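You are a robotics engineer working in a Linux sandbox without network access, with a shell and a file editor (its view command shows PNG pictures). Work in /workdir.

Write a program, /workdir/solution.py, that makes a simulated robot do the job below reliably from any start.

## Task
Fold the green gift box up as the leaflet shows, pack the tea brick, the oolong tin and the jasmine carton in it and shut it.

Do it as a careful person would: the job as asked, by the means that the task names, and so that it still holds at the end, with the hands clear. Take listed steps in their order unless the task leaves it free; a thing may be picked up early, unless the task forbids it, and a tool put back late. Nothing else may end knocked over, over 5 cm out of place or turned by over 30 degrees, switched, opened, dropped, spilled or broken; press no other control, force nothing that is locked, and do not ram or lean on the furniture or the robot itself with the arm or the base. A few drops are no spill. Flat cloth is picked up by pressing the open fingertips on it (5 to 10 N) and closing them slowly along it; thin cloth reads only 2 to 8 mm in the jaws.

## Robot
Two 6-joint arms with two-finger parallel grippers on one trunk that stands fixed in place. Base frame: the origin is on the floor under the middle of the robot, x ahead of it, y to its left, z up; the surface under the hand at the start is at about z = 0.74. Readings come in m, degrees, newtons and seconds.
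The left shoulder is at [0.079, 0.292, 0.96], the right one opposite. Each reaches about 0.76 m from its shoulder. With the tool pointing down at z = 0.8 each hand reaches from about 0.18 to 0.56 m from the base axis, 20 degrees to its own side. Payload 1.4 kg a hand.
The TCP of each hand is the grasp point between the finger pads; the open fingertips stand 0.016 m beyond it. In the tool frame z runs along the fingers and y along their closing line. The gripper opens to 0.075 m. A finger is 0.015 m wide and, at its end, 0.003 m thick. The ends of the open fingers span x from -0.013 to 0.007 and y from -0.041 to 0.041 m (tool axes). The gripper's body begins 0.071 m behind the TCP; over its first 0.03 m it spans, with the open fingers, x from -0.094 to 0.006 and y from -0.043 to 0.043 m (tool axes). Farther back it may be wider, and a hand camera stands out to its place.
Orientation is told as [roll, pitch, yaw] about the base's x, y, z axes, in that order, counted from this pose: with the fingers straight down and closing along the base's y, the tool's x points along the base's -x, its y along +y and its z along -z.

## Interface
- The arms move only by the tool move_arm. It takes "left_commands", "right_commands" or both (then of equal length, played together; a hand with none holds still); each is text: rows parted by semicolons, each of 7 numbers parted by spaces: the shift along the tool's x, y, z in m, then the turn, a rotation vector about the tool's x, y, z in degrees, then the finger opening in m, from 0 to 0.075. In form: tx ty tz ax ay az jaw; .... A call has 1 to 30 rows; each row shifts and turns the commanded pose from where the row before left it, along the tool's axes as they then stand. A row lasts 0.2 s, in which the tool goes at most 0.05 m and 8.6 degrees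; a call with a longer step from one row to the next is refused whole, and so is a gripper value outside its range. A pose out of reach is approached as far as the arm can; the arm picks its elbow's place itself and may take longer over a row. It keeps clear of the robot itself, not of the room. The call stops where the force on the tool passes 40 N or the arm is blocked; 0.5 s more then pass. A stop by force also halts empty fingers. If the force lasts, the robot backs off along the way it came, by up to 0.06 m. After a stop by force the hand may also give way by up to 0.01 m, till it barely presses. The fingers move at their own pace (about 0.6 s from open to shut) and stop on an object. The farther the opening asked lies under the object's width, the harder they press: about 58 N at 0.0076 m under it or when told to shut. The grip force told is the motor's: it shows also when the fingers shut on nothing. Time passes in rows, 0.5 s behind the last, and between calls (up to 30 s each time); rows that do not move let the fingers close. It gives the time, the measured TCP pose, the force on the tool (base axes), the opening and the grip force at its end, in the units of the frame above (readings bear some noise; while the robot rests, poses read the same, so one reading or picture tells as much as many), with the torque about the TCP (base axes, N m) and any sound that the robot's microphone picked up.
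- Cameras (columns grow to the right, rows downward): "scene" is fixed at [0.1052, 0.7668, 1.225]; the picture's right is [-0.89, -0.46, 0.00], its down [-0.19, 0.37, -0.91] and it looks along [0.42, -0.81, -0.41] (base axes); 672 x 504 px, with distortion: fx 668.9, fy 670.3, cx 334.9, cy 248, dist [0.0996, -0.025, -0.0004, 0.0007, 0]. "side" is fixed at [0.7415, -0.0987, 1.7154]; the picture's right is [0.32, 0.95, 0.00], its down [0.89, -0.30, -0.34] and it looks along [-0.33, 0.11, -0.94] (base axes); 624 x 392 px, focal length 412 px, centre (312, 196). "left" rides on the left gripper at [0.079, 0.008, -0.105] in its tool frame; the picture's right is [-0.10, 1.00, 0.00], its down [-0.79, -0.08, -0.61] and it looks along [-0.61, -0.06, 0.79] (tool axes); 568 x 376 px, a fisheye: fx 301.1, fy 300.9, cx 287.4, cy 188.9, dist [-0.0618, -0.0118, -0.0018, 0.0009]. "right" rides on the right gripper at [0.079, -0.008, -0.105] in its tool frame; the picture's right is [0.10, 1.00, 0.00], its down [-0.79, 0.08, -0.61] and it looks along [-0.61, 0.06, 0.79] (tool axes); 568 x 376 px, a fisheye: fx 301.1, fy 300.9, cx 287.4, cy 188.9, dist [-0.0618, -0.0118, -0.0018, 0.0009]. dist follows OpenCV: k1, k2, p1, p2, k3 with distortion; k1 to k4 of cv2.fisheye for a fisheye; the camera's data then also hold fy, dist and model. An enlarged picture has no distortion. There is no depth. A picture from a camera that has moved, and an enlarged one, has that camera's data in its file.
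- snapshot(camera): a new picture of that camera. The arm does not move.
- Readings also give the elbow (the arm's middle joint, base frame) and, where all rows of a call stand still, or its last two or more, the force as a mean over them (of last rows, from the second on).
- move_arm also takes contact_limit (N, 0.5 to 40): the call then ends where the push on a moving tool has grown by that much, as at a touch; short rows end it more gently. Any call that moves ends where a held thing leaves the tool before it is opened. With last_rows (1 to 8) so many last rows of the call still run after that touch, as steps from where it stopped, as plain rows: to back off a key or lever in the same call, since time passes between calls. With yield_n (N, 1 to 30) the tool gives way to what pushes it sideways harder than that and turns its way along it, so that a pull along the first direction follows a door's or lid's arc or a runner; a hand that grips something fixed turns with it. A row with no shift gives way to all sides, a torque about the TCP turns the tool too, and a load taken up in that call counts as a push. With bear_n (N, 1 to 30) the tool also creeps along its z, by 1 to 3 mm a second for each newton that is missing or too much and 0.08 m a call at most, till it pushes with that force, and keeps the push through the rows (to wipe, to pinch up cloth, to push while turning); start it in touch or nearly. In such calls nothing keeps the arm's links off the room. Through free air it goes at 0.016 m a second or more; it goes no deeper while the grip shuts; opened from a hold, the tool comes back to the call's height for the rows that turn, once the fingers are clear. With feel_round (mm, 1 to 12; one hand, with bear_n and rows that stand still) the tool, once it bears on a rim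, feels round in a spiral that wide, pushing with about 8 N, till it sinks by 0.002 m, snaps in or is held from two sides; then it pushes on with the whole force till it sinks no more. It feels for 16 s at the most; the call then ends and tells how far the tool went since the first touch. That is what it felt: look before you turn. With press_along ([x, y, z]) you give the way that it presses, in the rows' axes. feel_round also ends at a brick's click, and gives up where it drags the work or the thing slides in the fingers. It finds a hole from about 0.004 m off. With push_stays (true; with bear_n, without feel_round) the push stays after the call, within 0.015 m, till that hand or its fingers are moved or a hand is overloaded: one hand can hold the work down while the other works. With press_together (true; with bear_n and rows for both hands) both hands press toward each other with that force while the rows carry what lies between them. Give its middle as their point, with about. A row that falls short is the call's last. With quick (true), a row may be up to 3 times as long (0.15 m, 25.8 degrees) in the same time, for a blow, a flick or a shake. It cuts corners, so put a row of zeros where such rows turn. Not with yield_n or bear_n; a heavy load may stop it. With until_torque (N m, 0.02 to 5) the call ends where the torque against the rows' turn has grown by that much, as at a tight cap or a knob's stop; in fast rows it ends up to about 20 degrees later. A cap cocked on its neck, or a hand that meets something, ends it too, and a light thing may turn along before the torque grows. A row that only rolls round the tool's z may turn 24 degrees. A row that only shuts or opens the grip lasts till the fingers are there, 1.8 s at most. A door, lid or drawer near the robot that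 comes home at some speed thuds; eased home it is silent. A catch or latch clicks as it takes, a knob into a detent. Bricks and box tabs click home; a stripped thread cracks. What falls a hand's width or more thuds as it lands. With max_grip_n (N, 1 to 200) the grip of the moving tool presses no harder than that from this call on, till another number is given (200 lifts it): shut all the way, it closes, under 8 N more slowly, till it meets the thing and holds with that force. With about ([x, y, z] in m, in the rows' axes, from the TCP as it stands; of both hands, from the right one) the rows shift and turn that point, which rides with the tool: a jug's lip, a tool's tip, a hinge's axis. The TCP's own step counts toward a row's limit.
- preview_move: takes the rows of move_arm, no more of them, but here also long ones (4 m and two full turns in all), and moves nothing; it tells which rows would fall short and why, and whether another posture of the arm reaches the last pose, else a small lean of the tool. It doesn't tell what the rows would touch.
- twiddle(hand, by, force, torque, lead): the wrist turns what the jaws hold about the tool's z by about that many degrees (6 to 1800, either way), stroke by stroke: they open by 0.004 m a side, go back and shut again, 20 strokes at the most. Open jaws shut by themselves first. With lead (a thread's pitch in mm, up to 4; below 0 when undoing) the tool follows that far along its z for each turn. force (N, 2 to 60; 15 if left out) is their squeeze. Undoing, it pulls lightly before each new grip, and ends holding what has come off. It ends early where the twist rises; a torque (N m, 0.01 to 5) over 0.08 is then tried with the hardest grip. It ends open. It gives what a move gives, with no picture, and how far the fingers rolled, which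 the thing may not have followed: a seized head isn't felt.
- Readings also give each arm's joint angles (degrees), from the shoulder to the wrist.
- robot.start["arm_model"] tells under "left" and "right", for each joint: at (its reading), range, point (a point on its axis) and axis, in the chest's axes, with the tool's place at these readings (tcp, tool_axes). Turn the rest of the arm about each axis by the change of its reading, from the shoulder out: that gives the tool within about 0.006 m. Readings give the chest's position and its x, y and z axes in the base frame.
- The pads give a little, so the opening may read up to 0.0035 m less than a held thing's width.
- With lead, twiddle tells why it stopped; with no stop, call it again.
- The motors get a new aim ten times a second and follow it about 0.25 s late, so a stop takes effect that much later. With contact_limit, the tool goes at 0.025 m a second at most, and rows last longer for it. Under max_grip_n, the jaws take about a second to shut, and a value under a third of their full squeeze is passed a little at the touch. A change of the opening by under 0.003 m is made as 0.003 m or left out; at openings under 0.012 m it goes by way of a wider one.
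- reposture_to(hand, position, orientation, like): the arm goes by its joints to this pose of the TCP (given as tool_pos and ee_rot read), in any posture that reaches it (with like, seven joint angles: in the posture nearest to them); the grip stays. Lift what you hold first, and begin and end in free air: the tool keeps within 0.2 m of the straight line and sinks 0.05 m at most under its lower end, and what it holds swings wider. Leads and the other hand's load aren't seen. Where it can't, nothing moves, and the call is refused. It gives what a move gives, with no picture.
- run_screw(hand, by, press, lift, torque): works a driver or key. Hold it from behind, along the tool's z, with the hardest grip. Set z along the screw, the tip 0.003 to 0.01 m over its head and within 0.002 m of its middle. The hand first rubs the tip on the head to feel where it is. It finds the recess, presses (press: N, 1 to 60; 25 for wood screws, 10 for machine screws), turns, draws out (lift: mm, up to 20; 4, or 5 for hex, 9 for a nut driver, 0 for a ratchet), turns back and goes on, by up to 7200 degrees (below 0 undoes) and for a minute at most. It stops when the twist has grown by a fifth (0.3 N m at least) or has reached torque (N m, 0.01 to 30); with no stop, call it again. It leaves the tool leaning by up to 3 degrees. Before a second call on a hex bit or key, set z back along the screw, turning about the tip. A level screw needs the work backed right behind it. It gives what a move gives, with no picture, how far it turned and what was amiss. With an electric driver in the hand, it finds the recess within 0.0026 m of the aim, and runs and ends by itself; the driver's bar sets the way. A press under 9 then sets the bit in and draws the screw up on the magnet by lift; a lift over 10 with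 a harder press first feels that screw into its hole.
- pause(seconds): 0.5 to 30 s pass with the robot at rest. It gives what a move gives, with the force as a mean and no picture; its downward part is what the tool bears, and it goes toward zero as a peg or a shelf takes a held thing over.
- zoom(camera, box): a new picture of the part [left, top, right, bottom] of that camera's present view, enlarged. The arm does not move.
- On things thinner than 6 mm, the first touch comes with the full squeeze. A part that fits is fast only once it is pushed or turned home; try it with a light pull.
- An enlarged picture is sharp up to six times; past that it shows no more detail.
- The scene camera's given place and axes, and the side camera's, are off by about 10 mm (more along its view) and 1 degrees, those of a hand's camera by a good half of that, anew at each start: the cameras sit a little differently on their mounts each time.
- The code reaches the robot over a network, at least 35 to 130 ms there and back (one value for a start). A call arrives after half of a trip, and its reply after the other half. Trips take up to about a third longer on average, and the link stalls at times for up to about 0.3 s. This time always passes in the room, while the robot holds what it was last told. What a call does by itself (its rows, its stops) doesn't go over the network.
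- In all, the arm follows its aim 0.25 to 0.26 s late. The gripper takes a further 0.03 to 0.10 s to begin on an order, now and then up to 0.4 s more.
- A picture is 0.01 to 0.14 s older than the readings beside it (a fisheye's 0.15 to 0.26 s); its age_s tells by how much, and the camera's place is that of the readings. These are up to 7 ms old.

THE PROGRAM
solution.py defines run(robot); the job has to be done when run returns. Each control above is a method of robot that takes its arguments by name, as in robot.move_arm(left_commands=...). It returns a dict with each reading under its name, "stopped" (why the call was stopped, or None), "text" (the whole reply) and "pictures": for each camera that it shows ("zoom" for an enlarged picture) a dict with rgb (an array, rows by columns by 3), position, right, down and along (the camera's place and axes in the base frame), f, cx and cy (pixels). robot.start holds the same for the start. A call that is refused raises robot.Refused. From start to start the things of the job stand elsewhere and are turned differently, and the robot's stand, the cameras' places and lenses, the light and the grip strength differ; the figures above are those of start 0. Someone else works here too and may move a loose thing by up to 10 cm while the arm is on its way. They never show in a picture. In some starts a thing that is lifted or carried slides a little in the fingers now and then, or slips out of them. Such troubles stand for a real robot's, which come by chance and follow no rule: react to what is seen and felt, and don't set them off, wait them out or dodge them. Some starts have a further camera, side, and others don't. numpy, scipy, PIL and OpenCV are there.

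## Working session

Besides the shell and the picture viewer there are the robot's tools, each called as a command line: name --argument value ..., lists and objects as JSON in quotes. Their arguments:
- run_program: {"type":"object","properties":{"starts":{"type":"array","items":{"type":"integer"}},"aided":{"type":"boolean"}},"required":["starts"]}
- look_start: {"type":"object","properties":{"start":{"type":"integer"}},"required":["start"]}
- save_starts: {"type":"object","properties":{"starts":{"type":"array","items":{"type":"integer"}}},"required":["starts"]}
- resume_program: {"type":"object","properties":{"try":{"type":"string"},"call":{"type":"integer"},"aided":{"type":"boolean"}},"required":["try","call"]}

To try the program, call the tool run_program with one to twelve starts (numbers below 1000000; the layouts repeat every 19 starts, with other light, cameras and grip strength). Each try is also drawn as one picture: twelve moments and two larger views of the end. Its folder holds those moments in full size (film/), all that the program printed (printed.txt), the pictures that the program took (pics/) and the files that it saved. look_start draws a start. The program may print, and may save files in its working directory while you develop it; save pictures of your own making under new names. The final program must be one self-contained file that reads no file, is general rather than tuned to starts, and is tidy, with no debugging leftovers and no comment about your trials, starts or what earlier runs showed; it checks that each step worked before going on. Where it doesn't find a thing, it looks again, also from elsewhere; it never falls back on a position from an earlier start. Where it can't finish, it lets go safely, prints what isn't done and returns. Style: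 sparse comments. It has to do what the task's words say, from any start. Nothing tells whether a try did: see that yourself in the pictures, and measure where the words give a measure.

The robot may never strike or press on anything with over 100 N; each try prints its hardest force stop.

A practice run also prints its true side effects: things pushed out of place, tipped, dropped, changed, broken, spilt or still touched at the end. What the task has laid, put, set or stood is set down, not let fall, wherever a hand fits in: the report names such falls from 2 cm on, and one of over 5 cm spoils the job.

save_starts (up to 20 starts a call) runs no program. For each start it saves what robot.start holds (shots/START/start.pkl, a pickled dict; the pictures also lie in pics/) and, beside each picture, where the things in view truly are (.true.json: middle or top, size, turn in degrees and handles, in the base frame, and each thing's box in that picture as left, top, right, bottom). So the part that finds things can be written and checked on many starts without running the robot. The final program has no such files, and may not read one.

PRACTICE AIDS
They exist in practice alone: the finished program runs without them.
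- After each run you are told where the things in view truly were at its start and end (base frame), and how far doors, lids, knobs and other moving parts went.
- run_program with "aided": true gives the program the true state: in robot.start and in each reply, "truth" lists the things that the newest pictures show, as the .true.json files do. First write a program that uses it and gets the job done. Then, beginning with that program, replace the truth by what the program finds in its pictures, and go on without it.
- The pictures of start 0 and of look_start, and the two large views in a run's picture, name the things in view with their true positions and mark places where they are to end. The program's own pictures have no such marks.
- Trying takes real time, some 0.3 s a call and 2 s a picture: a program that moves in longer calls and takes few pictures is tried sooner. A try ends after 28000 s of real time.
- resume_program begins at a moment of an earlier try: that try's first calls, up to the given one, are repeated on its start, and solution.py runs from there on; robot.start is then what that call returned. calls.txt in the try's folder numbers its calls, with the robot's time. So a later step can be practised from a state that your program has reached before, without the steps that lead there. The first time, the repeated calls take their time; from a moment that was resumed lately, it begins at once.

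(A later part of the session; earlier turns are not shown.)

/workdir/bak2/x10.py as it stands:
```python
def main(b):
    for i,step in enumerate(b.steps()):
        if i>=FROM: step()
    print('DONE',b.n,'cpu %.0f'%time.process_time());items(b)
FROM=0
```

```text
truly, parts that move: green gift box front wall turns from 90 (shut) to 0 (open) degrees: 0 at the start, 0 to 147.7 on the way, 89.3 at the end; green gift box left front ear turns from 90 (shut) to 0 (open) degrees: -0 at the start, -26.7 to 151.3 on the way, 89.5 at the end; green gift box right front ear turns from 90 (shut) to 0 (open) degrees: -0 at the start, -26.7 to 144.5 on the way, 89.5 at the end; green gift box right lid wing turns from 90 (shut) to 0 (open) degrees: 0 at the start, 0 to 164.6 on the way, 97.6 at the end; green gift box tuck flap turns from 90 (shut) to 0 (open) degrees: -0 at the start, -0 to 114.1 on the way, 88.2 at the end; green gift box left outer wall turns from 90 (shut) to 0 (open) degrees: -0 at the start, -0 to 90.4 on the way, 89.6 at the end; green gift box left wall top turns from 90 (shut) to 0 (open) degrees: 0 at the start, 0 to 99.5 on the way, 94.9 at the end; green gift box right outer wall turns from 90 (shut) to 0 (open) degrees: -0 at the start, -0 to 90.4 on the way, 89.6 at the end
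The box is folded, packed and shut.

start 62: the program ran to its end; ended at 1143 s after 662 calls; force stops 1, the hardest at 40 N; side effects: none; picture: runs/081_start62/film.png
truly, at the start (base frame, m): green gift box middle [0.446, 0.052, 0.741], turned -73.0 degrees; tea brick middle [0.381, 0.357, 0.75], turned 10.0 degrees; green gift box inside top [0.45, 0.053, 0.743], turned -73.0 degrees; oolong tin middle [0.604, 0.383, 0.751], turned 175.0 degrees; jasmine carton middle [0.427, -0.234, 0.751], turned 30.0 degrees; green gift box left inner wall middle [0.392, 0.231, 0.741], turned to 0.0 degrees (shut 90.0, open 0.0); green gift box left wall top middle [0.401, 0.2, 0.741], turned to 0.0 degrees (shut 90.0, open 0.0); green gift box left front ear middle [0.335, 0.137, 0.741], turned to -0.0 degrees (shut 90.0, open 0.0); green gift box left outer wall middle [0.41, 0.169, 0.741], turned to -0.0 degrees (shut 90.0, open 0.0); green gift box left back ear middle [0.491, 0.185, 0.741], turned to 0.0 degrees (shut 90.0, open 0.0); green gift box front wall middle [0.367, 0.028, 0.741], turned to 0.0 degrees (shut 90.0, open 0.0); green gift box back wall middle [0.526, 0.077, 0.741], turned to -0.0 degrees (shut 90.0, open 0.0); green gift box left lid wing middle [0.574, 0.199, 0.741], turned to 0.0 degrees (shut 90.0, open 0.0); green gift box lid middle [0.603, 0.1, 0.741], turned to -0.0 degrees (shut 90.0, open 0.0); green gift box right front ear middle [0.401, -0.08, 0.741], turned to -0.0 degrees (shut 90.0, open 0.0); green gift box right outer wall middle [0.482, -0.065, 0.741], turned to -0.0 degrees (shut 90.0, open 0.0)
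truly, at the end (base frame, m): green gift box middle [0.352, -0.011, 0.741], turned -90.0 degrees; green gift box inside top [0.356, -0.011, 0.743], turned -90.0 degrees; oolong tin middle [0.358, -0.002, 0.754], turned 83.0 degrees; jasmine carton middle [0.362, -0.056, 0.754], turned 89.0 degrees; green gift box left wall top middle [0.352, 0.079, 0.799], turned to 94.9 degrees (shut 90.0, open 0.0); green gift box right wall top middle [0.351, -0.101, 0.8], turned to 82.6 degrees (shut 90.0, open 0.0); green gift box left outer wall middle [0.353, 0.083, 0.771], turned to 89.6 degrees (shut 90.0, open 0.0); green gift box left lid wing middle [0.353, 0.071, 0.776], turned to 91.6 degrees (shut 90.0, open 0.0); green gift box left front ear middle [0.322, 0.08, 0.769], turned to 89.5 degrees (shut 90.0, open 0.0); green gift box right outer wall middle [0.351, -0.104, 0.771], turned to 89.6 degrees (shut 90.0, open 0.0); green gift box right front ear middle [0.321, -0.101, 0.769], turned to 89.5 degrees (shut 90.0, open 0.0); green gift box right lid wing middle [0.352, -0.093, 0.776], turned to 89.9 degrees (shut 90.0, open 0.0); green gift box left inner wall middle [0.352, 0.076, 0.77], turned to 85.4 degrees (shut 90.0, open 0.0); green gift box right inner wall middle [0.351, -0.097, 0.772], turned to 96.6 degrees (shut 90.0, open 0.0); green gift box left back ear middle [0.382, 0.079, 0.769], turned to 89.5 degrees (shut 90.0, open 0.0); green gift box right back ear middle [0.381, -0.101, 0.769], turned to 89.5 degrees (shut 90.0, open 0.0)
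truly, parts that move: green gift box left inner wall turns from 90 (shut) to 0 (open) degrees: 0 at the start, 0 to 108.7 on the way, 85.4 at the end; green gift box left wall top turns from 90 (shut) to 0 (open) degrees: 0 at the start, -0.1 to 99.4 on the way, 94.9 at the end; green gift box left front ear turns from 90 (shut) to 0 (open) degrees: -0 at the start, -31.1 to 153.2 on the way, 89.5 at the end; green gift box left outer wall turns from 90 (shut) to 0 (open) degrees: -0 at the start, -0 to 90.5 on the way, 89.6 at the end; green gift box left back ear turns from 90 (shut) to 0 (open) degrees: 0 at the start, -60.8 to 148.4 on the way, 89.5 at the end; green gift box front wall turns from 90 (shut) to 0 (open) degrees: 0 at the start, 0 to 149.3 on the way, 89.4 at the end; green gift box back wall turns from 90 (shut) to 0 (open) degrees: -0 at the start, -0.1 to 155.6 on the way, 91 at the end; green gift box left lid wing turns from 90 (shut) to 0 (open) degrees: 0 at the start, 0 to 154.6 on the way, 91.6 at the end
The box is folded, packed and shut.

start 65: the program ran to its end; ended at 1367 s after 851 calls; force stops 0; side effects: none; picture: runs/081_start65/film.png
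truly, at the start (base frame, m): green gift box middle [0.427, 0.009, 0.741], turned -89.0 degrees; tea brick middle [0.618, 0.309, 0.75], turned -127.0 degrees; green gift box inside top [0.431, 0.009, 0.743], turned -89.0 degrees; oolong tin middle [0.34, 0.336, 0.751], turned 2.0 degrees; jasmine carton middle [0.609, -0.303, 0.751], turned -91.0 degrees; green gift box left inner wall middle [0.424, 0.196, 0.741], turned to 0.0 degrees (shut 90.0, open 0.0); green gift box left wall top middle [0.424, 0.164, 0.741], turned to 0.0 degrees (shut 90.0, open 0.0); green gift box left front ear middle [0.343, 0.121, 0.741], turned to -0.0 degrees (shut 90.0, open 0.0); green gift box left outer wall middle [0.425, 0.132, 0.741], turned to -0.0 degrees (shut 90.0, open 0.0); green gift box left back ear middle [0.507, 0.124, 0.741], turned to 0.0 degrees (shut 90.0, open 0.0); green gift box front wall middle [0.344, 0.008, 0.741], turned to 0.0 degrees (shut 90.0, open 0.0); green gift box left lid wing middle [0.59, 0.115, 0.741], turned to 0.0 degrees (shut 90.0, open 0.0); green gift box back wall middle [0.51, 0.011, 0.741], turned to -0.0 degrees (shut 90.0, open 0.0); green gift box lid middle [0.591, 0.012, 0.741], turned to -0.0 degrees (shut 90.0, open 0.0); green gift box right front ear middle [0.347, -0.106, 0.741], turned to -0.0 degrees (shut 90.0, open 0.0); green gift box right inner wall middle [0.43, -0.177, 0.741], turned to 0.0 degrees (shut 90.0, open 0.0)
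truly, at the end (base frame, m): green gift box middle [0.356, -0.011, 0.741], turned -88.0 degrees; tea brick middle [0.362, 0.042, 0.753], turned -98.0 degrees; green gift box inside top [0.36, -0.01, 0.743], turned -88.0 degrees; oolong tin middle [0.36, -0.003, 0.754], turned 86.0 degrees; jasmine carton middle [0.365, -0.056, 0.754], turned -88.0 degrees; green gift box left wall top middle [0.352, 0.08, 0.799], turned to 94.0 degrees (shut 90.0, open 0.0); green gift box right wall top middle [0.359, -0.101, 0.8], turned to 88.7 degrees (shut 90.0, open 0.0); green gift box left outer wall middle [0.352, 0.083, 0.771], turned to 89.5 degrees (shut 90.0, open 0.0); green gift box left front ear middle [0.322, 0.078, 0.769], turned to 89.5 degrees (shut 90.0, open 0.0); green gift box left lid wing middle [0.354, 0.071, 0.776], turned to 91.7 degrees (shut 90.0, open 0.0); green gift box right front ear middle [0.329, -0.102, 0.769], turned to 89.5 degrees (shut 90.0, open 0.0); green gift box right outer wall middle [0.359, -0.104, 0.771], turned to 89.5 degrees (shut 90.0, open 0.0); green gift box right lid wing middle [0.36, -0.092, 0.776], turned to 91.6 degrees (shut 90.0, open 0.0); green gift box left inner wall middle [0.353, 0.076, 0.771], turned to 85.3 degrees (shut 90.0, open 0.0); green gift box right inner wall middle [0.359, -0.097, 0.771], turned to 90.6 degrees (shut 90.0, open 0.0); green gift box left back ear middle [0.382, 0.081, 0.769], turned to 89.5 degrees (shut 90.0, open 0.0)
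truly, parts that move: green gift box left inner wall turns from 90 (shut) to 0 (open) degrees: 0 at the start, 0 to 107.8 on the way, 85.3 at the end; green gift box left wall top turns from 90 (shut) to 0 (open) degrees: 0 at the start, -0.1 to 98.7 on the way, 94 at the end; green gift box left front ear turns from 90 (shut) to 0 (open) degrees: -0 at the start, -31.1 to 153.2 on the way, 89.5 at the end; green gift box left outer wall turns from 90 (shut) to 0 (open) degrees: -0 at the start, -0 to 90.5 on the way, 89.5 at the end; green gift box left back ear turns from 90 (shut) to 0 (open) degrees: 0 at the start, -43.4 to 147.8 on the way, 89.5 at the end; green gift box front wall turns from 90 (shut) to 0 (open) degrees: 0 at the start, 0 to 149.4 on the way, 89.3 at the end; green gift box left lid wing turns from 90 (shut) to 0 (open) degrees: 0 at the start, 0 to 156.6 on the way, 91.7 at the end; green gift box back wall turns from 90 (shut) to 0 (open) degrees: -0 at the start, -0.1 to 150.7 on the way, 91 at the end
The box is folded, packed and shut.

start 66: the program ran to its end; ended at 1154 s after 655 calls; force stops 0; side effects: none; picture: runs/081_start66/film.png
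truly, at the start (base frame, m): green gift box middle [0.364, 0.01, 0.741], turned -86.0 degrees; tea brick middle [0.348, 0.376, 0.75], turned 164.0 degrees; green gift box inside top [0.368, 0.011, 0.743], turned -86.0 degrees; oolong tin middle [0.493, 0.231, 0.751], turned -77.0 degrees; jasmine carton middle [0.315, -0.298, 0.751], turned -86.0 degrees; green gift box right front ear middle [0.291, -0.109, 0.741], turned to -0.0 degrees (shut 90.0, open 0.0); green gift box right outer wall middle [0.373, -0.112, 0.741], turned to -0.0 degrees (shut 90.0, open 0.0); green gift box right wall top middle [0.375, -0.144, 0.741], turned to 0.0 degrees (shut 90.0, open 0.0); green gift box right inner wall middle [0.378, -0.176, 0.741], turned to 0.0 degrees (shut 90.0, open 0.0); green gift box front wall middle [0.282, 0.004, 0.741], turned to 0.0 degrees (shut 90.0, open 0.0); green gift box left inner wall middle [0.351, 0.197, 0.741], turned to 0.0 degrees (shut 90.0, open 0.0); green gift box left wall top middle [0.353, 0.165, 0.741], turned to 0.0 degrees (shut 90.0, open 0.0); green gift box right back ear middle [0.454, -0.097, 0.741], turned to 0.0 degrees (shut 90.0, open 0.0); green gift box left outer wall middle [0.355, 0.133, 0.741], turned to -0.0 degrees (shut 90.0, open 0.0); green gift box left front ear middle [0.275, 0.118, 0.741], turned to -0.0 degrees (shut 90.0, open 0.0); green gift box back wall middle [0.447, 0.016, 0.741], turned to -0.0 degrees (shut 90.0, open 0.0)
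truly, at the end (base frame, m): green gift box middle [0.372, -0.003, 0.742], turned -92.0 degrees; tea brick middle [0.387, 0.046, 0.753], turned 79.0 degrees; green gift box inside top [0.376, -0.003, 0.743], turned -92.0 degrees; oolong tin middle [0.38, 0.006, 0.754], turned -101.0 degrees; jasmine carton middle [0.376, -0.046, 0.754], turned -92.0 degrees; green gift box right wall top middle [0.369, -0.093, 0.8], turned to 88.4 degrees (shut 90.0, open 0.0); green gift box left wall top middle [0.375, 0.087, 0.799], turned to 95.0 degrees (shut 90.0, open 0.0); green gift box left front ear middle [0.344, 0.088, 0.769], turned to 89.5 degrees (shut 90.0, open 0.0); green gift box left outer wall middle [0.375, 0.091, 0.771], turned to 89.6 degrees (shut 90.0, open 0.0); green gift box right outer wall middle [0.369, -0.096, 0.771], turned to 89.5 degrees (shut 90.0, open 0.0); green gift box right front ear middle [0.338, -0.092, 0.769], turned to 89.5 degrees (shut 90.0, open 0.0); green gift box left lid wing middle [0.376, 0.079, 0.776], turned to 91.2 degrees (shut 90.0, open 0.0); green gift box right lid wing middle [0.37, -0.084, 0.776], turned to 93.3 degrees (shut 90.0, open 0.0); green gift box right inner wall middle [0.369, -0.089, 0.771], turned to 90.9 degrees (shut 90.0, open 0.0); green gift box left inner wall middle [0.375, 0.084, 0.77], turned to 85.1 degrees (shut 90.0, open 0.0); green gift box left back ear middle [0.405, 0.086, 0.769], turned to 89.5 degrees (shut 90.0, open 0.0)
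truly, parts that move: green gift box right front ear turns from 90 (shut) to 0 (open) degrees: -0 at the start, -28.1 to 145.3 on the way, 89.5 at the end; green gift box right outer wall turns from 90 (shut) to 0 (open) degrees: -0 at the start, -0 to 90.5 on the way, 89.5 at the end; green gift box right wall top turns from 90 (shut) to 0 (open) degrees: 0 at the start, 0 to 97.6 on the way, 88.4 at the end; green gift box right inner wall turns from 90 (shut) to 0 (open) degrees: 0 at the start, 0 to 110.7 on the way, 90.9 at the end; green gift box front wall turns from 90 (shut) to 0 (open) degrees: 0 at the start, 0 to 148.6 on the way, 89.3 at the end; green gift box left inner wall turns from 90 (shut) to 0 (open) degrees: 0 at the start, -0.1 to 104.8 on the way, 85.1 at the end; green gift box left wall top turns from 90 (shut) to 0 (open) degrees: 0 at the start, 0 to 99.5 on the way, 95 at the end; green gift box right back ear turns from 90 (shut) to 0 (open) degrees: 0 at the start, -33.1 to 153 on the way, 89.5 at the end
The box is folded, packed and shut.

start 67: the program ran to its end; ended at 1154 s after 651 calls; force stops 0; side effects: none; picture: runs/081_start67/film.png
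truly, at the start (base frame, m): green gift box middle [0.323, -0.007, 0.741], turned -83.0 degrees; tea brick middle [0.539, 0.239, 0.75], turned 44.0 degrees; green gift box inside top [0.327, -0.007, 0.743], turned -83.0 degrees; oolong tin middle [0.276, 0.282, 0.751], turned -34.0 degrees; jasmine carton middle [0.23, -0.263, 0.751], turned -2.0 degrees; green gift box right outer wall middle [0.338, -0.129, 0.741], turned to -0.0 degrees (shut 90.0, open 0.0); green gift box right front ear middle [0.256, -0.13, 0.741], turned to -0.0 degrees (shut 90.0, open 0.0); green gift box right wall top middle [0.342, -0.161, 0.741], turned to 0.0 degrees (shut 90.0, open 0.0); green gift box front wall middle [0.241, -0.017, 0.741], turned to 0.0 degrees (shut 90.0, open 0.0); green gift box right inner wall middle [0.346, -0.192, 0.741], turned to 0.0 degrees (shut 90.0, open 0.0); green gift box right back ear middle [0.418, -0.11, 0.741], turned to 0.0 degrees (shut 90.0, open 0.0); green gift box back wall middle [0.405, 0.003, 0.741], turned to -0.0 degrees (shut 90.0, open 0.0); green gift box left wall top middle [0.304, 0.146, 0.741], turned to 0.0 degrees (shut 90.0, open 0.0); green gift box left inner wall middle [0.3, 0.178, 0.741], turned to 0.0 degrees (shut 90.0, open 0.0); green gift box left outer wall middle [0.308, 0.114, 0.741], turned to -0.0 degrees (shut 90.0, open 0.0); green gift box left front ear middle [0.228, 0.095, 0.741], turned to -0.0 degrees (shut 90.0, open 0.0)
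truly, at the end (base frame, m): green gift box middle [0.352, -0.006, 0.741], turned -92.0 degrees; tea brick middle [0.364, 0.046, 0.753], turned 80.0 degrees; green gift box inside top [0.356, -0.006, 0.743], turned -92.0 degrees; oolong tin middle [0.363, 0.0, 0.754], turned -99.0 degrees; jasmine carton middle [0.349, -0.051, 0.754], turned 87.0 degrees; green gift box left wall top middle [0.356, 0.084, 0.799], turned to 94.9 degrees (shut 90.0, open 0.0); green gift box right wall top middle [0.349, -0.096, 0.8], turned to 82.3 degrees (shut 90.0, open 0.0); green gift box left front ear middle [0.325, 0.085, 0.769], turned to 89.5 degrees (shut 90.0, open 0.0); green gift box left outer wall middle [0.356, 0.088, 0.771], turned to 89.6 degrees (shut 90.0, open 0.0); green gift box left lid wing middle [0.356, 0.075, 0.776], turned to 92.3 degrees (shut 90.0, open 0.0); green gift box right outer wall middle [0.348, -0.099, 0.771], turned to 89.6 degrees (shut 90.0, open 0.0); green gift box right lid wing middle [0.35, -0.087, 0.776], turned to 92.7 degrees (shut 90.0, open 0.0); green gift box right front ear middle [0.318, -0.095, 0.769], turned to 89.5 degrees (shut 90.0, open 0.0); green gift box left inner wall middle [0.356, 0.081, 0.77], turned to 85.4 degrees (shut 90.0, open 0.0); green gift box right inner wall middle [0.349, -0.092, 0.772], turned to 96.9 degrees (shut 90.0, open 0.0); green gift box left back ear middle [0.386, 0.083, 0.769], turned to 89.5 degrees (shut 90.0, open 0.0)
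truly, parts that move: green gift box right outer wall turns from 90 (shut) to 0 (open) degrees: -0 at the start, -0 to 90.4 on the way, 89.6 at the end; green gift box right front ear turns from 90 (shut) to 0 (open) degrees: -0 at the start, -30.2 to 146.3 on the way, 89.5 at the end; green gift box right wall top turns from 90 (shut) to 0 (open) degrees: 0 at the start, 0 to 99.4 on the way, 82.3 at the end; green gift box front wall turns from 90 (shut) to 0 (open) degrees: 0 at the start, 0 to 149.1 on the way, 89.3 at the end; green gift box right inner wall turns from 90 (shut) to 0 (open) degrees: 0 at the start, 0 to 99.5 on the way, 96.9 at the end; green gift box right back ear turns from 90 (shut) to 0 (open) degrees: 0 at the start, -68.5 to 149.1 on the way, 89.5 at the end; green gift box back wall turns from 90 (shut) to 0 (open) degrees: -0 at the start, -0 to 158 on the way, 91 at the end; green gift box left wall top turns from 90 (shut) to 0 (open) degrees: 0 at the start, -0.1 to 98.8 on the way, 94.9 at the end
The box is folded, packed and shut.

start 68: the program ran to its end; ended at 1154 s after 635 calls; force stops 0; side effects: none; picture: runs/081_start68/film.png
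truly, at the start (base frame, m): green gift box middle [0.332, -0.009, 0.741], turned -64.0 degrees; tea brick middle [0.443, 0.242, 0.75], turned -59.0 degrees; green gift box inside top [0.336, -0.007, 0.743], turned -64.0 degrees; oolong tin middle [0.321, 0.439, 0.751], turned 135.0 degrees; jasmine carton middle [0.371, -0.31, 0.751], turned 163.0 degrees; green gift box right front ear middle [0.309, -0.147, 0.741], turned to -0.0 degrees (shut 90.0, open 0.0); green gift box right outer wall middle [0.386, -0.119, 0.741], turned to -0.0 degrees (shut 90.0, open 0.0); green gift box front wall middle [0.258, -0.045, 0.741], turned to 0.0 degrees (shut 90.0, open 0.0); green gift box right wall top middle [0.4, -0.148, 0.741], turned to 0.0 degrees (shut 90.0, open 0.0); green gift box right inner wall middle [0.414, -0.177, 0.741], turned to 0.0 degrees (shut 90.0, open 0.0); green gift box right back ear middle [0.455, -0.075, 0.741], turned to 0.0 degrees (shut 90.0, open 0.0); green gift box back wall middle [0.407, 0.028, 0.741], turned to -0.0 degrees (shut 90.0, open 0.0); green gift box left front ear middle [0.209, 0.057, 0.741], turned to -0.0 degrees (shut 90.0, open 0.0); green gift box left outer wall middle [0.278, 0.101, 0.741], turned to -0.0 degrees (shut 90.0, open 0.0); green gift box left inner wall middle [0.25, 0.159, 0.741], turned to 0.0 degrees (shut 90.0, open 0.0); green gift box right lid wing middle [0.526, -0.029, 0.741], turned to 0.0 degrees (shut 90.0, open 0.0)
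truly, at the end (base frame, m): green gift box middle [0.371, 0.014, 0.742], turned -87.0 degrees; tea brick middle [0.383, 0.063, 0.753], turned -95.0 degrees; green gift box inside top [0.375, 0.014, 0.743], turned -87.0 degrees; oolong tin middle [0.382, 0.022, 0.754], turned 85.0 degrees; green gift box right wall top middle [0.376, -0.076, 0.8], turned to 89.3 degrees (shut 90.0, open 0.0); green gift box left wall top middle [0.366, 0.104, 0.799], turned to 95.0 degrees (shut 90.0, open 0.0); green gift box right outer wall middle [0.377, -0.08, 0.771], turned to 89.5 degrees (shut 90.0, open 0.0); green gift box right front ear middle [0.346, -0.078, 0.769], turned to 89.5 degrees (shut 90.0, open 0.0); green gift box right lid wing middle [0.377, -0.067, 0.776], turned to 93.1 degrees (shut 90.0, open 0.0); green gift box right inner wall middle [0.376, -0.073, 0.771], turned to 90.0 degrees (shut 90.0, open 0.0); green gift box left outer wall middle [0.366, 0.107, 0.771], turned to 89.6 degrees (shut 90.0, open 0.0); green gift box left front ear middle [0.335, 0.102, 0.769], turned to 89.5 degrees (shut 90.0, open 0.0); green gift box left lid wing middle [0.367, 0.095, 0.776], turned to 92.4 degrees (shut 90.0, open 0.0); green gift box left inner wall middle [0.366, 0.1, 0.77], turned to 85.3 degrees (shut 90.0, open 0.0); green gift box left back ear middle [0.396, 0.105, 0.769], turned to 89.5 degrees (shut 90.0, open 0.0); green gift box lid middle [0.372, 0.014, 0.797], turned to 91.5 degrees (shut 90.0, open 0.0)
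truly, parts that move: green gift box right front ear turns from 90 (shut) to 0 (open) degrees: -0 at the start, -28.1 to 143.6 on the way, 89.5 at the end; green gift box right outer wall turns from 90 (shut) to 0 (open) degrees: -0 at the start, -0 to 90.5 on the way, 89.5 at the end; green gift box front wall turns from 90 (shut) to 0 (open) degrees: 0 at the start, 0 to 148.6 on the way, 89.3 at the end; green gift box right wall top turns from 90 (shut) to 0 (open) degrees: 0 at the start, 0 to 97.4 on the way, 89.3 at the end; green gift box right inner wall turns from 90 (shut) to 0 (open) degrees: 0 at the start, -0.1 to 110.8 on the way, 90 at the end; green gift box right back ear turns from 90 (shut) to 0 (open) degrees: 0 at the start, -32 to 155.8 on the way, 89.5 at the end; green gift box back wall turns from 90 (shut) to 0 (open) degrees: -0 at the start, -0.1 to 147.9 on the way, 91 at the end; green gift box left front ear turns from 90 (shut) to 0 (open) degrees: -0 at the start, -28.1 to 148.9 on the way, 89.5 at the end
The box is folded, packed and shut.

start 69: the program ran to its end; ended at 854 s after 477 calls; force stops 0; side effects: none; picture: runs/081_start69/film.png
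truly, at the start (base frame, m): green gift box middle [0.44, -0.048, 0.741], turned -104.0 degrees; tea brick middle [0.539, 0.261, 0.75], turned -2.0 degrees; green gift box inside top [0.444, -0.048, 0.743], turned -104.0 degrees; oolong tin middle [0.648, 0.217, 0.751], turned 87.0 degrees; jasmine carton middle [0.554, -0.305, 0.751], turned -167.0 degrees; green gift box right front ear middle [0.334, -0.139, 0.741], turned to -0.0 degrees (shut 90.0, open 0.0); green gift box front wall middle [0.36, -0.028, 0.741], turned to 0.0 degrees (shut 90.0, open 0.0); green gift box right outer wall middle [0.412, -0.167, 0.741], turned to -0.0 degrees (shut 90.0, open 0.0); green gift box right wall top middle [0.404, -0.198, 0.741], turned to 0.0 degrees (shut 90.0, open 0.0); green gift box right inner wall middle [0.397, -0.229, 0.741], turned to 0.0 degrees (shut 90.0, open 0.0); green gift box right back ear middle [0.493, -0.177, 0.741], turned to 0.0 degrees (shut 90.0, open 0.0); green gift box left front ear middle [0.388, 0.082, 0.741], turned to -0.0 degrees (shut 90.0, open 0.0); green gift box back wall middle [0.521, -0.067, 0.741], turned to -0.0 degrees (shut 90.0, open 0.0); green gift box left outer wall middle [0.469, 0.072, 0.741], turned to -0.0 degrees (shut 90.0, open 0.0); green gift box left wall top middle [0.477, 0.103, 0.741], turned to 0.0 degrees (shut 90.0, open 0.0); green gift box left back ear middle [0.547, 0.044, 0.741], turned to 0.0 degrees (shut 90.0, open 0.0)
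truly, at the end (base frame, m): green gift box middle [0.374, -0.004, 0.741], turned -91.0 degrees; tea brick middle [0.516, 0.403, 0.75], turned -90.0 degrees; green gift box inside top [0.378, -0.004, 0.743], turned -91.0 degrees; oolong tin middle [0.395, 0.405, 0.751], turned 90.0 degrees; jasmine carton middle [0.5, -0.456, 0.751], turned -91.0 degrees; green gift box right lid wing middle [0.433, -0.109, 0.852], turned to 1.1 degrees (shut 90.0, open 0.0); green gift box left lid wing middle [0.438, 0.098, 0.852], turned to 0.3 degrees (shut 90.0, open 0.0); green gift box tuck flap middle [0.435, -0.005, 0.929], turned to 15.0 degrees (shut 90.0, open 0.0); green gift box right wall top middle [0.371, -0.094, 0.801], turned to 69.9 degrees (shut 90.0, open 0.0); green gift box left front ear middle [0.345, 0.088, 0.77], turned to 88.3 degrees (shut 90.0, open 0.0); green gift box right front ear middle [0.341, -0.093, 0.77], turned to 89.5 degrees (shut 90.0, open 0.0); green gift box right outer wall middle [0.371, -0.097, 0.771], turned to 89.8 degrees (shut 90.0, open 0.0); green gift box right inner wall middle [0.372, -0.09, 0.773], turned to 107.9 degrees (shut 90.0, open 0.0); green gift box left inner wall middle [0.379, 0.183, 0.742], turned to -0.0 degrees (shut 90.0, open 0.0); green gift box left back ear middle [0.409, 0.086, 0.771], turned to 87.0 degrees (shut 90.0, open 0.0); green gift box right back ear middle [0.404, -0.095, 0.771], turned to 89.5 degrees (shut 90.0, open 0.0)
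truly, parts that move: green gift box right front ear turns from 90 (shut) to 0 (open) degrees: -0 at the start, -21.6 to 145.7 on the way, 89.5 at the end; green gift box front wall turns from 90 (shut) to 0 (open) degrees: 0 at the start, 0 to 145.9 on the way, 89.1 at the end; green gift box right outer wall turns from 90 (shut) to 0 (open) degrees: -0 at the start, -0.1 to 90.5 on the way, 89.8 at the end; green gift box right wall top turns from 90 (shut) to 0 (open) degrees: 0 at the start, 0 to 98.3 on the way, 69.9 at the end; green gift box right inner wall turns from 90 (shut) to 0 (open) degrees: 0 at the start, -0.1 to 111.3 on the way, 107.9 at the end; green gift box right back ear turns from 90 (shut) to 0 (open) degrees: 0 at the start, -33 to 154.6 on the way, 89.5 at the end; green gift box left front ear turns from 90 (shut) to 0 (open) degrees: -0 at the start, -21.6 to 149.3 on the way, 88.3 at the end; green gift box back wall turns from 90 (shut) to 0 (open) degrees: -0 at the start, -0 to 148.1 on the way, 85.8 at the end
Stopped: a side wall is not locked. Not done: roll and lock the right wall, roll and lock the left wall, pack the tea brick, pack the oolong tin, pack the jasmine carton, fold the right wing, fold the left wing, shut the lid

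start 70: the program ran to its end; ended at 1285 s after 770 calls; force stops 1, the hardest at 40 N; side effects: none; picture: runs/081_start70/film.png
truly, at the start (base frame, m): green gift box middle [0.313, 0.107, 0.741], turned -73.0 degrees; tea brick middle [0.397, 0.357, 0.75], turned 27.0 degrees; green gift box inside top [0.317, 0.108, 0.743], turned -73.0 degrees; oolong tin middle [0.367, 0.449, 0.751], turned 110.0 degrees; jasmine carton middle [0.342, -0.178, 0.751], turned -150.0 degrees; green gift box right front ear middle [0.267, -0.025, 0.741], turned to -0.0 degrees (shut 90.0, open 0.0); green gift box left inner wall middle [0.26, 0.286, 0.741], turned to 0.0 degrees (shut 90.0, open 0.0); green gift box right outer wall middle [0.348, -0.011, 0.741], turned to -0.0 degrees (shut 90.0, open 0.0); green gift box left wall top middle [0.269, 0.255, 0.741], turned to 0.0 degrees (shut 90.0, open 0.0); green gift box front wall middle [0.234, 0.083, 0.741], turned to 0.0 degrees (shut 90.0, open 0.0); green gift box right wall top middle [0.357, -0.042, 0.741], turned to 0.0 degrees (shut 90.0, open 0.0); green gift box left outer wall middle [0.278, 0.224, 0.741], turned to -0.0 degrees (shut 90.0, open 0.0); green gift box left back ear middle [0.359, 0.239, 0.741], turned to 0.0 degrees (shut 90.0, open 0.0); green gift box right inner wall middle [0.366, -0.072, 0.741], turned to 0.0 degrees (shut 90.0, open 0.0); green gift box right back ear middle [0.424, 0.021, 0.741], turned to 0.0 degrees (shut 90.0, open 0.0); green gift box left front ear middle [0.203, 0.192, 0.741], turned to -0.0 degrees (shut 90.0, open 0.0)
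truly, at the end (base frame, m): green gift box middle [0.377, 0.003, 0.741], turned -90.0 degrees; tea brick middle [0.47, 0.42, 0.75], turned 91.0 degrees; green gift box inside top [0.381, 0.003, 0.743], turned -90.0 degrees; oolong tin middle [0.367, 0.449, 0.751], turned 110.0 degrees; jasmine carton middle [0.4, -0.441, 0.751], turned -89.0 degrees; green gift box right lid wing middle [0.435, -0.1, 0.853], turned to 0.8 degrees (shut 90.0, open 0.0); green gift box left lid wing middle [0.434, 0.106, 0.852], turned to 0.1 degrees (shut 90.0, open 0.0); green gift box left inner wall middle [0.377, 0.12, 0.813], turned to 70.9 degrees (shut 90.0, open 0.0); green gift box tuck flap middle [0.43, 0.003, 0.928], turned to 19.6 degrees (shut 90.0, open 0.0); green gift box left wall top middle [0.377, 0.136, 0.788], turned to 9.9 degrees (shut 90.0, open 0.0); green gift box right wall top middle [0.378, -0.087, 0.8], turned to 82.1 degrees (shut 90.0, open 0.0); green gift box right front ear middle [0.347, -0.087, 0.769], turned to 89.5 degrees (shut 90.0, open 0.0); green gift box right outer wall middle [0.378, -0.091, 0.771], turned to 89.6 degrees (shut 90.0, open 0.0); green gift box right inner wall middle [0.378, -0.084, 0.772], turned to 97.1 degrees (shut 90.0, open 0.0); green gift box left front ear middle [0.346, 0.093, 0.769], turned to 89.3 degrees (shut 90.0, open 0.0); green gift box left outer wall middle [0.377, 0.116, 0.763], turned to 48.6 degrees (shut 90.0, open 0.0)
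truly, parts that move: green gift box right front ear turns from 90 (shut) to 0 (open) degrees: -0 at the start, -29.1 to 145.4 on the way, 89.5 at the end; green gift box left inner wall turns from 90 (shut) to 0 (open) degrees: 0 at the start, 0 to 124.1 on the way, 70.9 at the end; green gift box right outer wall turns from 90 (shut) to 0 (open) degrees: -0 at the start, -0 to 90.5 on the way, 89.6 at the end; green gift box left wall top turns from 90 (shut) to 0 (open) degrees: 0 at the start, -4.5 to 101.1 on the way, 9.9 at the end; green gift box front wall turns from 90 (shut) to 0 (open) degrees: 0 at the start, 0 to 148.9 on the way, 89.8 at the end; green gift box right wall top turns from 90 (shut) to 0 (open) degrees: 0 at the start, -0.1 to 97.7 on the way, 82.1 at the end; green gift box left outer wall turns from 90 (shut) to 0 (open) degrees: -0 at the start, -0 to 90.6 on the way, 48.6 at the end; green gift box left back ear turns from 90 (shut) to 0 (open) degrees: 0 at the start, -35.3 to 146.7 on the way, 86.8 at the end
Stopped: a side wall is not locked. Not done: roll and lock the left wall, pack the tea brick, pack the oolong tin, pack the jasmine carton, fold the right wing, fold the left wing, shut the lid

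start 71: the program ran to its end; ended at 1060 s after 611 calls; force stops 0; side effects: none; picture: runs/081_start71/film.png
truly, at the start (base frame, m): green gift box middle [0.296, 0.092, 0.741], turned -116.0 degrees; tea brick middle [0.455, 0.312, 0.75], turned 76.0 degrees; green gift box inside top [0.3, 0.091, 0.743], turned -116.0 degrees; oolong tin middle [0.356, 0.347, 0.751], turned 99.0 degrees; jasmine carton middle [0.308, -0.155, 0.751], turned -27.0 degrees; green gift box right outer wall middle [0.242, -0.017, 0.741], turned to -0.0 degrees (shut 90.0, open 0.0); green gift box right back ear middle [0.319, -0.046, 0.741], turned to 0.0 degrees (shut 90.0, open 0.0); green gift box right wall top middle [0.227, -0.046, 0.741], turned to 0.0 degrees (shut 90.0, open 0.0); green gift box right inner wall middle [0.213, -0.075, 0.741], turned to 0.0 degrees (shut 90.0, open 0.0); green gift box right front ear middle [0.173, 0.027, 0.741], turned to -0.0 degrees (shut 90.0, open 0.0); green gift box back wall middle [0.371, 0.055, 0.741], turned to -0.0 degrees (shut 90.0, open 0.0); green gift box front wall middle [0.222, 0.129, 0.741], turned to 0.0 degrees (shut 90.0, open 0.0); green gift box right lid wing middle [0.398, -0.073, 0.741], turned to 0.0 degrees (shut 90.0, open 0.0); green gift box lid middle [0.443, 0.019, 0.741], turned to -0.0 degrees (shut 90.0, open 0.0); green gift box left front ear middle [0.274, 0.231, 0.741], turned to -0.0 degrees (shut 90.0, open 0.0); green gift box left wall top middle [0.365, 0.231, 0.741], turned to 0.0 degrees (shut 90.0, open 0.0)
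truly, at the end (base frame, m): green gift box middle [0.37, -0.006, 0.741], turned -90.0 degrees; oolong tin middle [0.378, 0.002, 0.754], turned 81.0 degrees; jasmine carton middle [0.369, -0.05, 0.754], turned -92.0 degrees; green gift box right wall top middle [0.369, -0.096, 0.8], turned to 80.8 degrees (shut 90.0, open 0.0); green gift box left wall top middle [0.37, 0.085, 0.799], turned to 94.9 degrees (shut 90.0, open 0.0); green gift box right outer wall middle [0.369, -0.099, 0.771], turned to 89.6 degrees (shut 90.0, open 0.0); green gift box right front ear middle [0.339, -0.096, 0.769], turned to 89.5 degrees (shut 90.0, open 0.0); green gift box right lid wing middle [0.37, -0.085, 0.776], turned to 96.6 degrees (shut 90.0, open 0.0); green gift box right inner wall middle [0.369, -0.092, 0.772], turned to 98.4 degrees (shut 90.0, open 0.0); green gift box left outer wall middle [0.37, 0.088, 0.771], turned to 89.6 degrees (shut 90.0, open 0.0); green gift box left front ear middle [0.339, 0.085, 0.769], turned to 89.5 degrees (shut 90.0, open 0.0); green gift box left lid wing middle [0.371, 0.076, 0.776], turned to 91.9 degrees (shut 90.0, open 0.0); green gift box left inner wall middle [0.37, 0.081, 0.77], turned to 85.1 degrees (shut 90.0, open 0.0); green gift box right back ear middle [0.399, -0.096, 0.769], turned to 89.5 degrees (shut 90.0, open 0.0); green gift box left back ear middle [0.4, 0.084, 0.769], turned to 89.5 degrees (shut 90.0, open 0.0); green gift box lid middle [0.37, -0.006, 0.797], turned to 91.5 degrees (shut 90.0, open 0.0)
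truly, parts that move: green gift box right outer wall turns from 90 (shut) to 0 (open) degrees: -0 at the start, -0 to 90.5 on the way, 89.6 at the end; green gift box right back ear turns from 90 (shut) to 0 (open) degrees: 0 at the start, -47 to 151.6 on the way, 89.5 at the end; green gift box right wall top turns from 90 (shut) to 0 (open) degrees: 0 at the start, 0 to 99.2 on the way, 80.8 at the end; green gift box right inner wall turns from 90 (shut) to 0 (open) degrees: 0 at the start, 0 to 108.1 on the way, 98.4 at the end; green gift box right front ear turns from 90 (shut) to 0 (open) degrees: -0 at the start, -28 to 145.9 on the way, 89.5 at the end; green gift box back wall turns from 90 (shut) to 0 (open) degrees: -0 at the start, -0 to 151.6 on the way, 91 at the end; green gift box front wall turns from 90 (shut) to 0 (open) degrees: 0 at the start, 0 to 148.6 on the way, 89.3 at the end; green gift box right lid wing turns from 90 (shut) to 0 (open) degrees: 0 at the start, 0 to 163.5 on the way, 96.6 at the end
The box is folded, packed and shut.

start 75: the program ran to its end; ended at 1120 s after 632 calls; force stops 0; side effects: none; picture: runs/081_start75/film.png
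truly, at the start (base frame, m): green gift box middle [0.481, -0.115, 0.741], turned -92.0 degrees; tea brick middle [0.684, 0.079, 0.75], turned -168.0 degrees; green gift box inside top [0.485, -0.115, 0.743], turned -92.0 degrees; oolong tin middle [0.497, 0.244, 0.751], turned 143.0 degrees; jasmine carton middle [0.418, -0.413, 0.751], turned -86.0 degrees; green gift box right front ear middle [0.394, -0.225, 0.741], turned to -0.0 degrees (shut 90.0, open 0.0); green gift box front wall middle [0.398, -0.111, 0.741], turned to 0.0 degrees (shut 90.0, open 0.0); green gift box left front ear middle [0.404, 0.002, 0.741], turned to -0.0 degrees (shut 90.0, open 0.0); green gift box right outer wall middle [0.476, -0.237, 0.741], turned to -0.0 degrees (shut 90.0, open 0.0); green gift box right wall top middle [0.474, -0.269, 0.741], turned to 0.0 degrees (shut 90.0, open 0.0); green gift box left inner wall middle [0.489, 0.072, 0.741], turned to 0.0 degrees (shut 90.0, open 0.0); green gift box right inner wall middle [0.473, -0.301, 0.741], turned to 0.0 degrees (shut 90.0, open 0.0); green gift box left wall top middle [0.487, 0.04, 0.741], turned to 0.0 degrees (shut 90.0, open 0.0); green gift box left outer wall middle [0.486, 0.008, 0.741], turned to -0.0 degrees (shut 90.0, open 0.0); green gift box right back ear middle [0.558, -0.232, 0.741], turned to 0.0 degrees (shut 90.0, open 0.0); green gift box back wall middle [0.564, -0.118, 0.741], turned to -0.0 degrees (shut 90.0, open 0.0)
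truly, at the end (base frame, m): green gift box middle [0.363, 0.0, 0.741], turned -89.0 degrees; tea brick middle [0.376, 0.051, 0.753], turned -100.0 degrees; green gift box inside top [0.367, 0.0, 0.743], turned -89.0 degrees; jasmine carton middle [0.372, -0.044, 0.754], turned -89.0 degrees; green gift box right wall top middle [0.365, -0.09, 0.8], turned to 81.3 degrees (shut 90.0, open 0.0); green gift box left wall top middle [0.362, 0.09, 0.799], turned to 94.9 degrees (shut 90.0, open 0.0); green gift box right outer wall middle [0.365, -0.093, 0.771], turned to 89.6 degrees (shut 90.0, open 0.0); green gift box right lid wing middle [0.366, -0.081, 0.776], turned to 92.3 degrees (shut 90.0, open 0.0); green gift box right front ear middle [0.334, -0.091, 0.769], turned to 89.5 degrees (shut 90.0, open 0.0); green gift box right inner wall middle [0.365, -0.086, 0.772], turned to 97.9 degrees (shut 90.0, open 0.0); green gift box left front ear middle [0.331, 0.09, 0.769], turned to 89.5 degrees (shut 90.0, open 0.0); green gift box left outer wall middle [0.362, 0.094, 0.771], turned to 89.6 degrees (shut 90.0, open 0.0); green gift box left lid wing middle [0.363, 0.082, 0.776], turned to 90.0 degrees (shut 90.0, open 0.0); green gift box left inner wall middle [0.362, 0.087, 0.77], turned to 85.4 degrees (shut 90.0, open 0.0); green gift box left back ear middle [0.392, 0.091, 0.769], turned to 89.5 degrees (shut 90.0, open 0.0); green gift box lid middle [0.364, 0.0, 0.797], turned to 91.5 degrees (shut 90.0, open 0.0)
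truly, parts that move: green gift box right front ear turns from 90 (shut) to 0 (open) degrees: -0 at the start, -29.3 to 144.6 on the way, 89.5 at the end; green gift box front wall turns from 90 (shut) to 0 (open) degrees: 0 at the start, 0 to 148.9 on the way, 89.3 at the end; green gift box left front ear turns from 90 (shut) to 0 (open) degrees: -0 at the start, -29.3 to 152.2 on the way, 89.5 at the end; green gift box right outer wall turns from 90 (shut) to 0 (open) degrees: -0 at the start, -0.1 to 90.5 on the way, 89.6 at the end; green gift box right wall top turns from 90 (shut) to 0 (open) degrees: 0 at the start, -0.2 to 97.8 on the way, 81.3 at the end; green gift box left inner wall turns from 90 (shut) to 0 (open) degrees: 0 at the start, -0.1 to 109.4 on the way, 85.4 at the end; green gift box right inner wall turns from 90 (shut) to 0 (open) degrees: 0 at the start, 0 to 100.6 on the way, 97.9 at the end; green gift box left wall top turns from 90 (shut) to 0 (open) degrees: 0 at the start, -0.1 to 98.7 on the way, 94.9 at the end
The box is folded, packed and shut.
```

```bash
cd /workdir/dev; ls; wc -l s[0-9]*_*.py; cat mk.sh tr.sh x10.py; ls ../runs | tail -30
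```

```text
box.py
cal1.py
cal2.py
cal3.py
cal_6.pkl
cal_7.pkl
cals.py
cam.py
close.pkl
col.pkl
col.py
dbg.py
di.py
dry.py
ds.py
dv.py
e1.py
e10.py
e11.py
e12.py
e13.py
e2.py
e3.py
e4.py
e5.py
e6.py
e7.py
e8.py
e9.py
ed.py
fits.pkl
flat.py
fr.py
frames.pkl
geo.py
io.pkl
kin.py
lib0.py
lib1.py
looks.pkl
mk.sh
mont.py
off.py
old
pv.py
rect.py
rep.pkl
rep.py
s10_math.py
s20_box.py
s30_flat.py
s35_view.py
s37_items.py
s40_rig.py
s50_cal.py
s60_job.py
s65_look.py
s70_fold.py
s80_pack.py
s85_lid.py
s90_task.py
stiff.py
t1.py
t10.py
t11.py
t12.py
t13.py
t14.py
t15.py
t16.py
t17.py
t18.py
t19.py
t2.py
t20.py
t21.py
t22.py
t23.py
t3.py
t30.py
t31.py
t32.py
t33.py
t34.py
t35.py
t36.py
t37.py
t38.py
t4.py
t40.py
t41.py
t42.py
t43.py
t44.py
t45.py
t5.py
t50.py
t51.py
t52.py
t6.py
t61.py
t62.py
t63.py
t64.py
t65.py
t66.py
t67.py
t68.py
t69.py
t7.py
t70.py
t8.py
t9.py
tr.sh
v.py
x1.py
x10.py
x12.py
x2.py
x3.py
x4.py
x5.py
x6.py
x7.py
x8.py
x9.py
xlib.py
z.py
  166 s10_math.py
  116 s20_box.py
   62 s30_flat.py
  225 s35_view.py
   52 s37_items.py
  155 s40_rig.py
   78 s50_cal.py
  105 s60_job.py
  174 s65_look.py
  311 s70_fold.py
  158 s80_pack.py
  121 s85_lid.py
  199 s90_task.py
 1922 total
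#!/bin/bash
# mk.sh FILE [RUN CALL]
cd /workdir/dev; cat s[0-9]*_*.py dbg.py xlib.py $1 > ../solution.py
if [ -n "$2" ]; then python3 - $2 $3 >> ../solution.py <<'P'
import sys,glob,pickle,base64,zlib
L=pickle.load(open(glob.glob("/workdir/runs/"+sys.argv[1]+"*")[0]+'/log.pkl','rb'));n=int(sys.argv[2])
e=[x for x in L['log'] if x['n']==n][0];r={}
for x in L['log']:
    if x['n']<=n: r.update(x['reply'])
r['truth']=list({t['name']:t for x in L['log'] if x['n']<=n for t in x['reply'].get('truth') or []}.values())
print('RESUME=pickle.loads(__import__("zlib").decompress(__import__("base64").b64decode(%r)))'%base64.b64encode(zlib.compress(pickle.dumps(dict(e=e,reply=r,model=L['model'])))).decode())
P
fi
python3 -c "import ast;ast.parse(open('../solution.py').read())"
#!/bin/bash
# tr.sh RUNNAME [from to]; angles are shown only when they change
d=$(ls -d /workdir/runs/$1* | sort | tail -1); python3 - $d/trace.txt ${2:-0} ${3:-99999} <<'Q'
import sys,re
last={};box=''
for l in open(sys.argv[1]):
    if '|' not in l: continue
    a,b=l.rstrip().split('|');n=int(a.split()[0][1:]);ch=[]
    for k,v in re.findall(r'(\w+)=(-?\d+)',b):
        if abs(last.get(k,0)-int(v))>1: ch.append(k+'='+v);last[k]=int(v)
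    m=re.search(r'BOX.*? t\d+',b);bx=m.group(0) if m and m.group(0)!=box else '';box=m.group(0) if m else box
    if int(sys.argv[2])<=n<=int(sys.argv[3]) and (' park' not in a or ch or bx): print(re.sub(r'fold_|_wall','',a).replace('-0 ','0 ')+'|',bx,*ch)
Q
def main(b):
    for i,(what,step) in enumerate(b.steps()):
        if i>=FROM: b.perform(step)
    print('DONE',b.n,'cpu %.0f'%time.process_time());items(b)
FROM=0  # 0 survey 1 clear 2 place 3 walls 4-5 ears 6-7 rolls 8-10 pack 11-12 wings 13 lid
079_start48
079_start50
079_start53
079_start54
079_start55
079_start56
080_start41
080_start42
080_start48
080_start50
080_start53
080_start54
080_start55
080_start56
080_start57
080_start59
080_start63
080_start64
081_start58
081_start60
081_start61
081_start62
081_start65
081_start66
081_start67
081_start68
081_start69
081_start70
081_start71
081_start75
```

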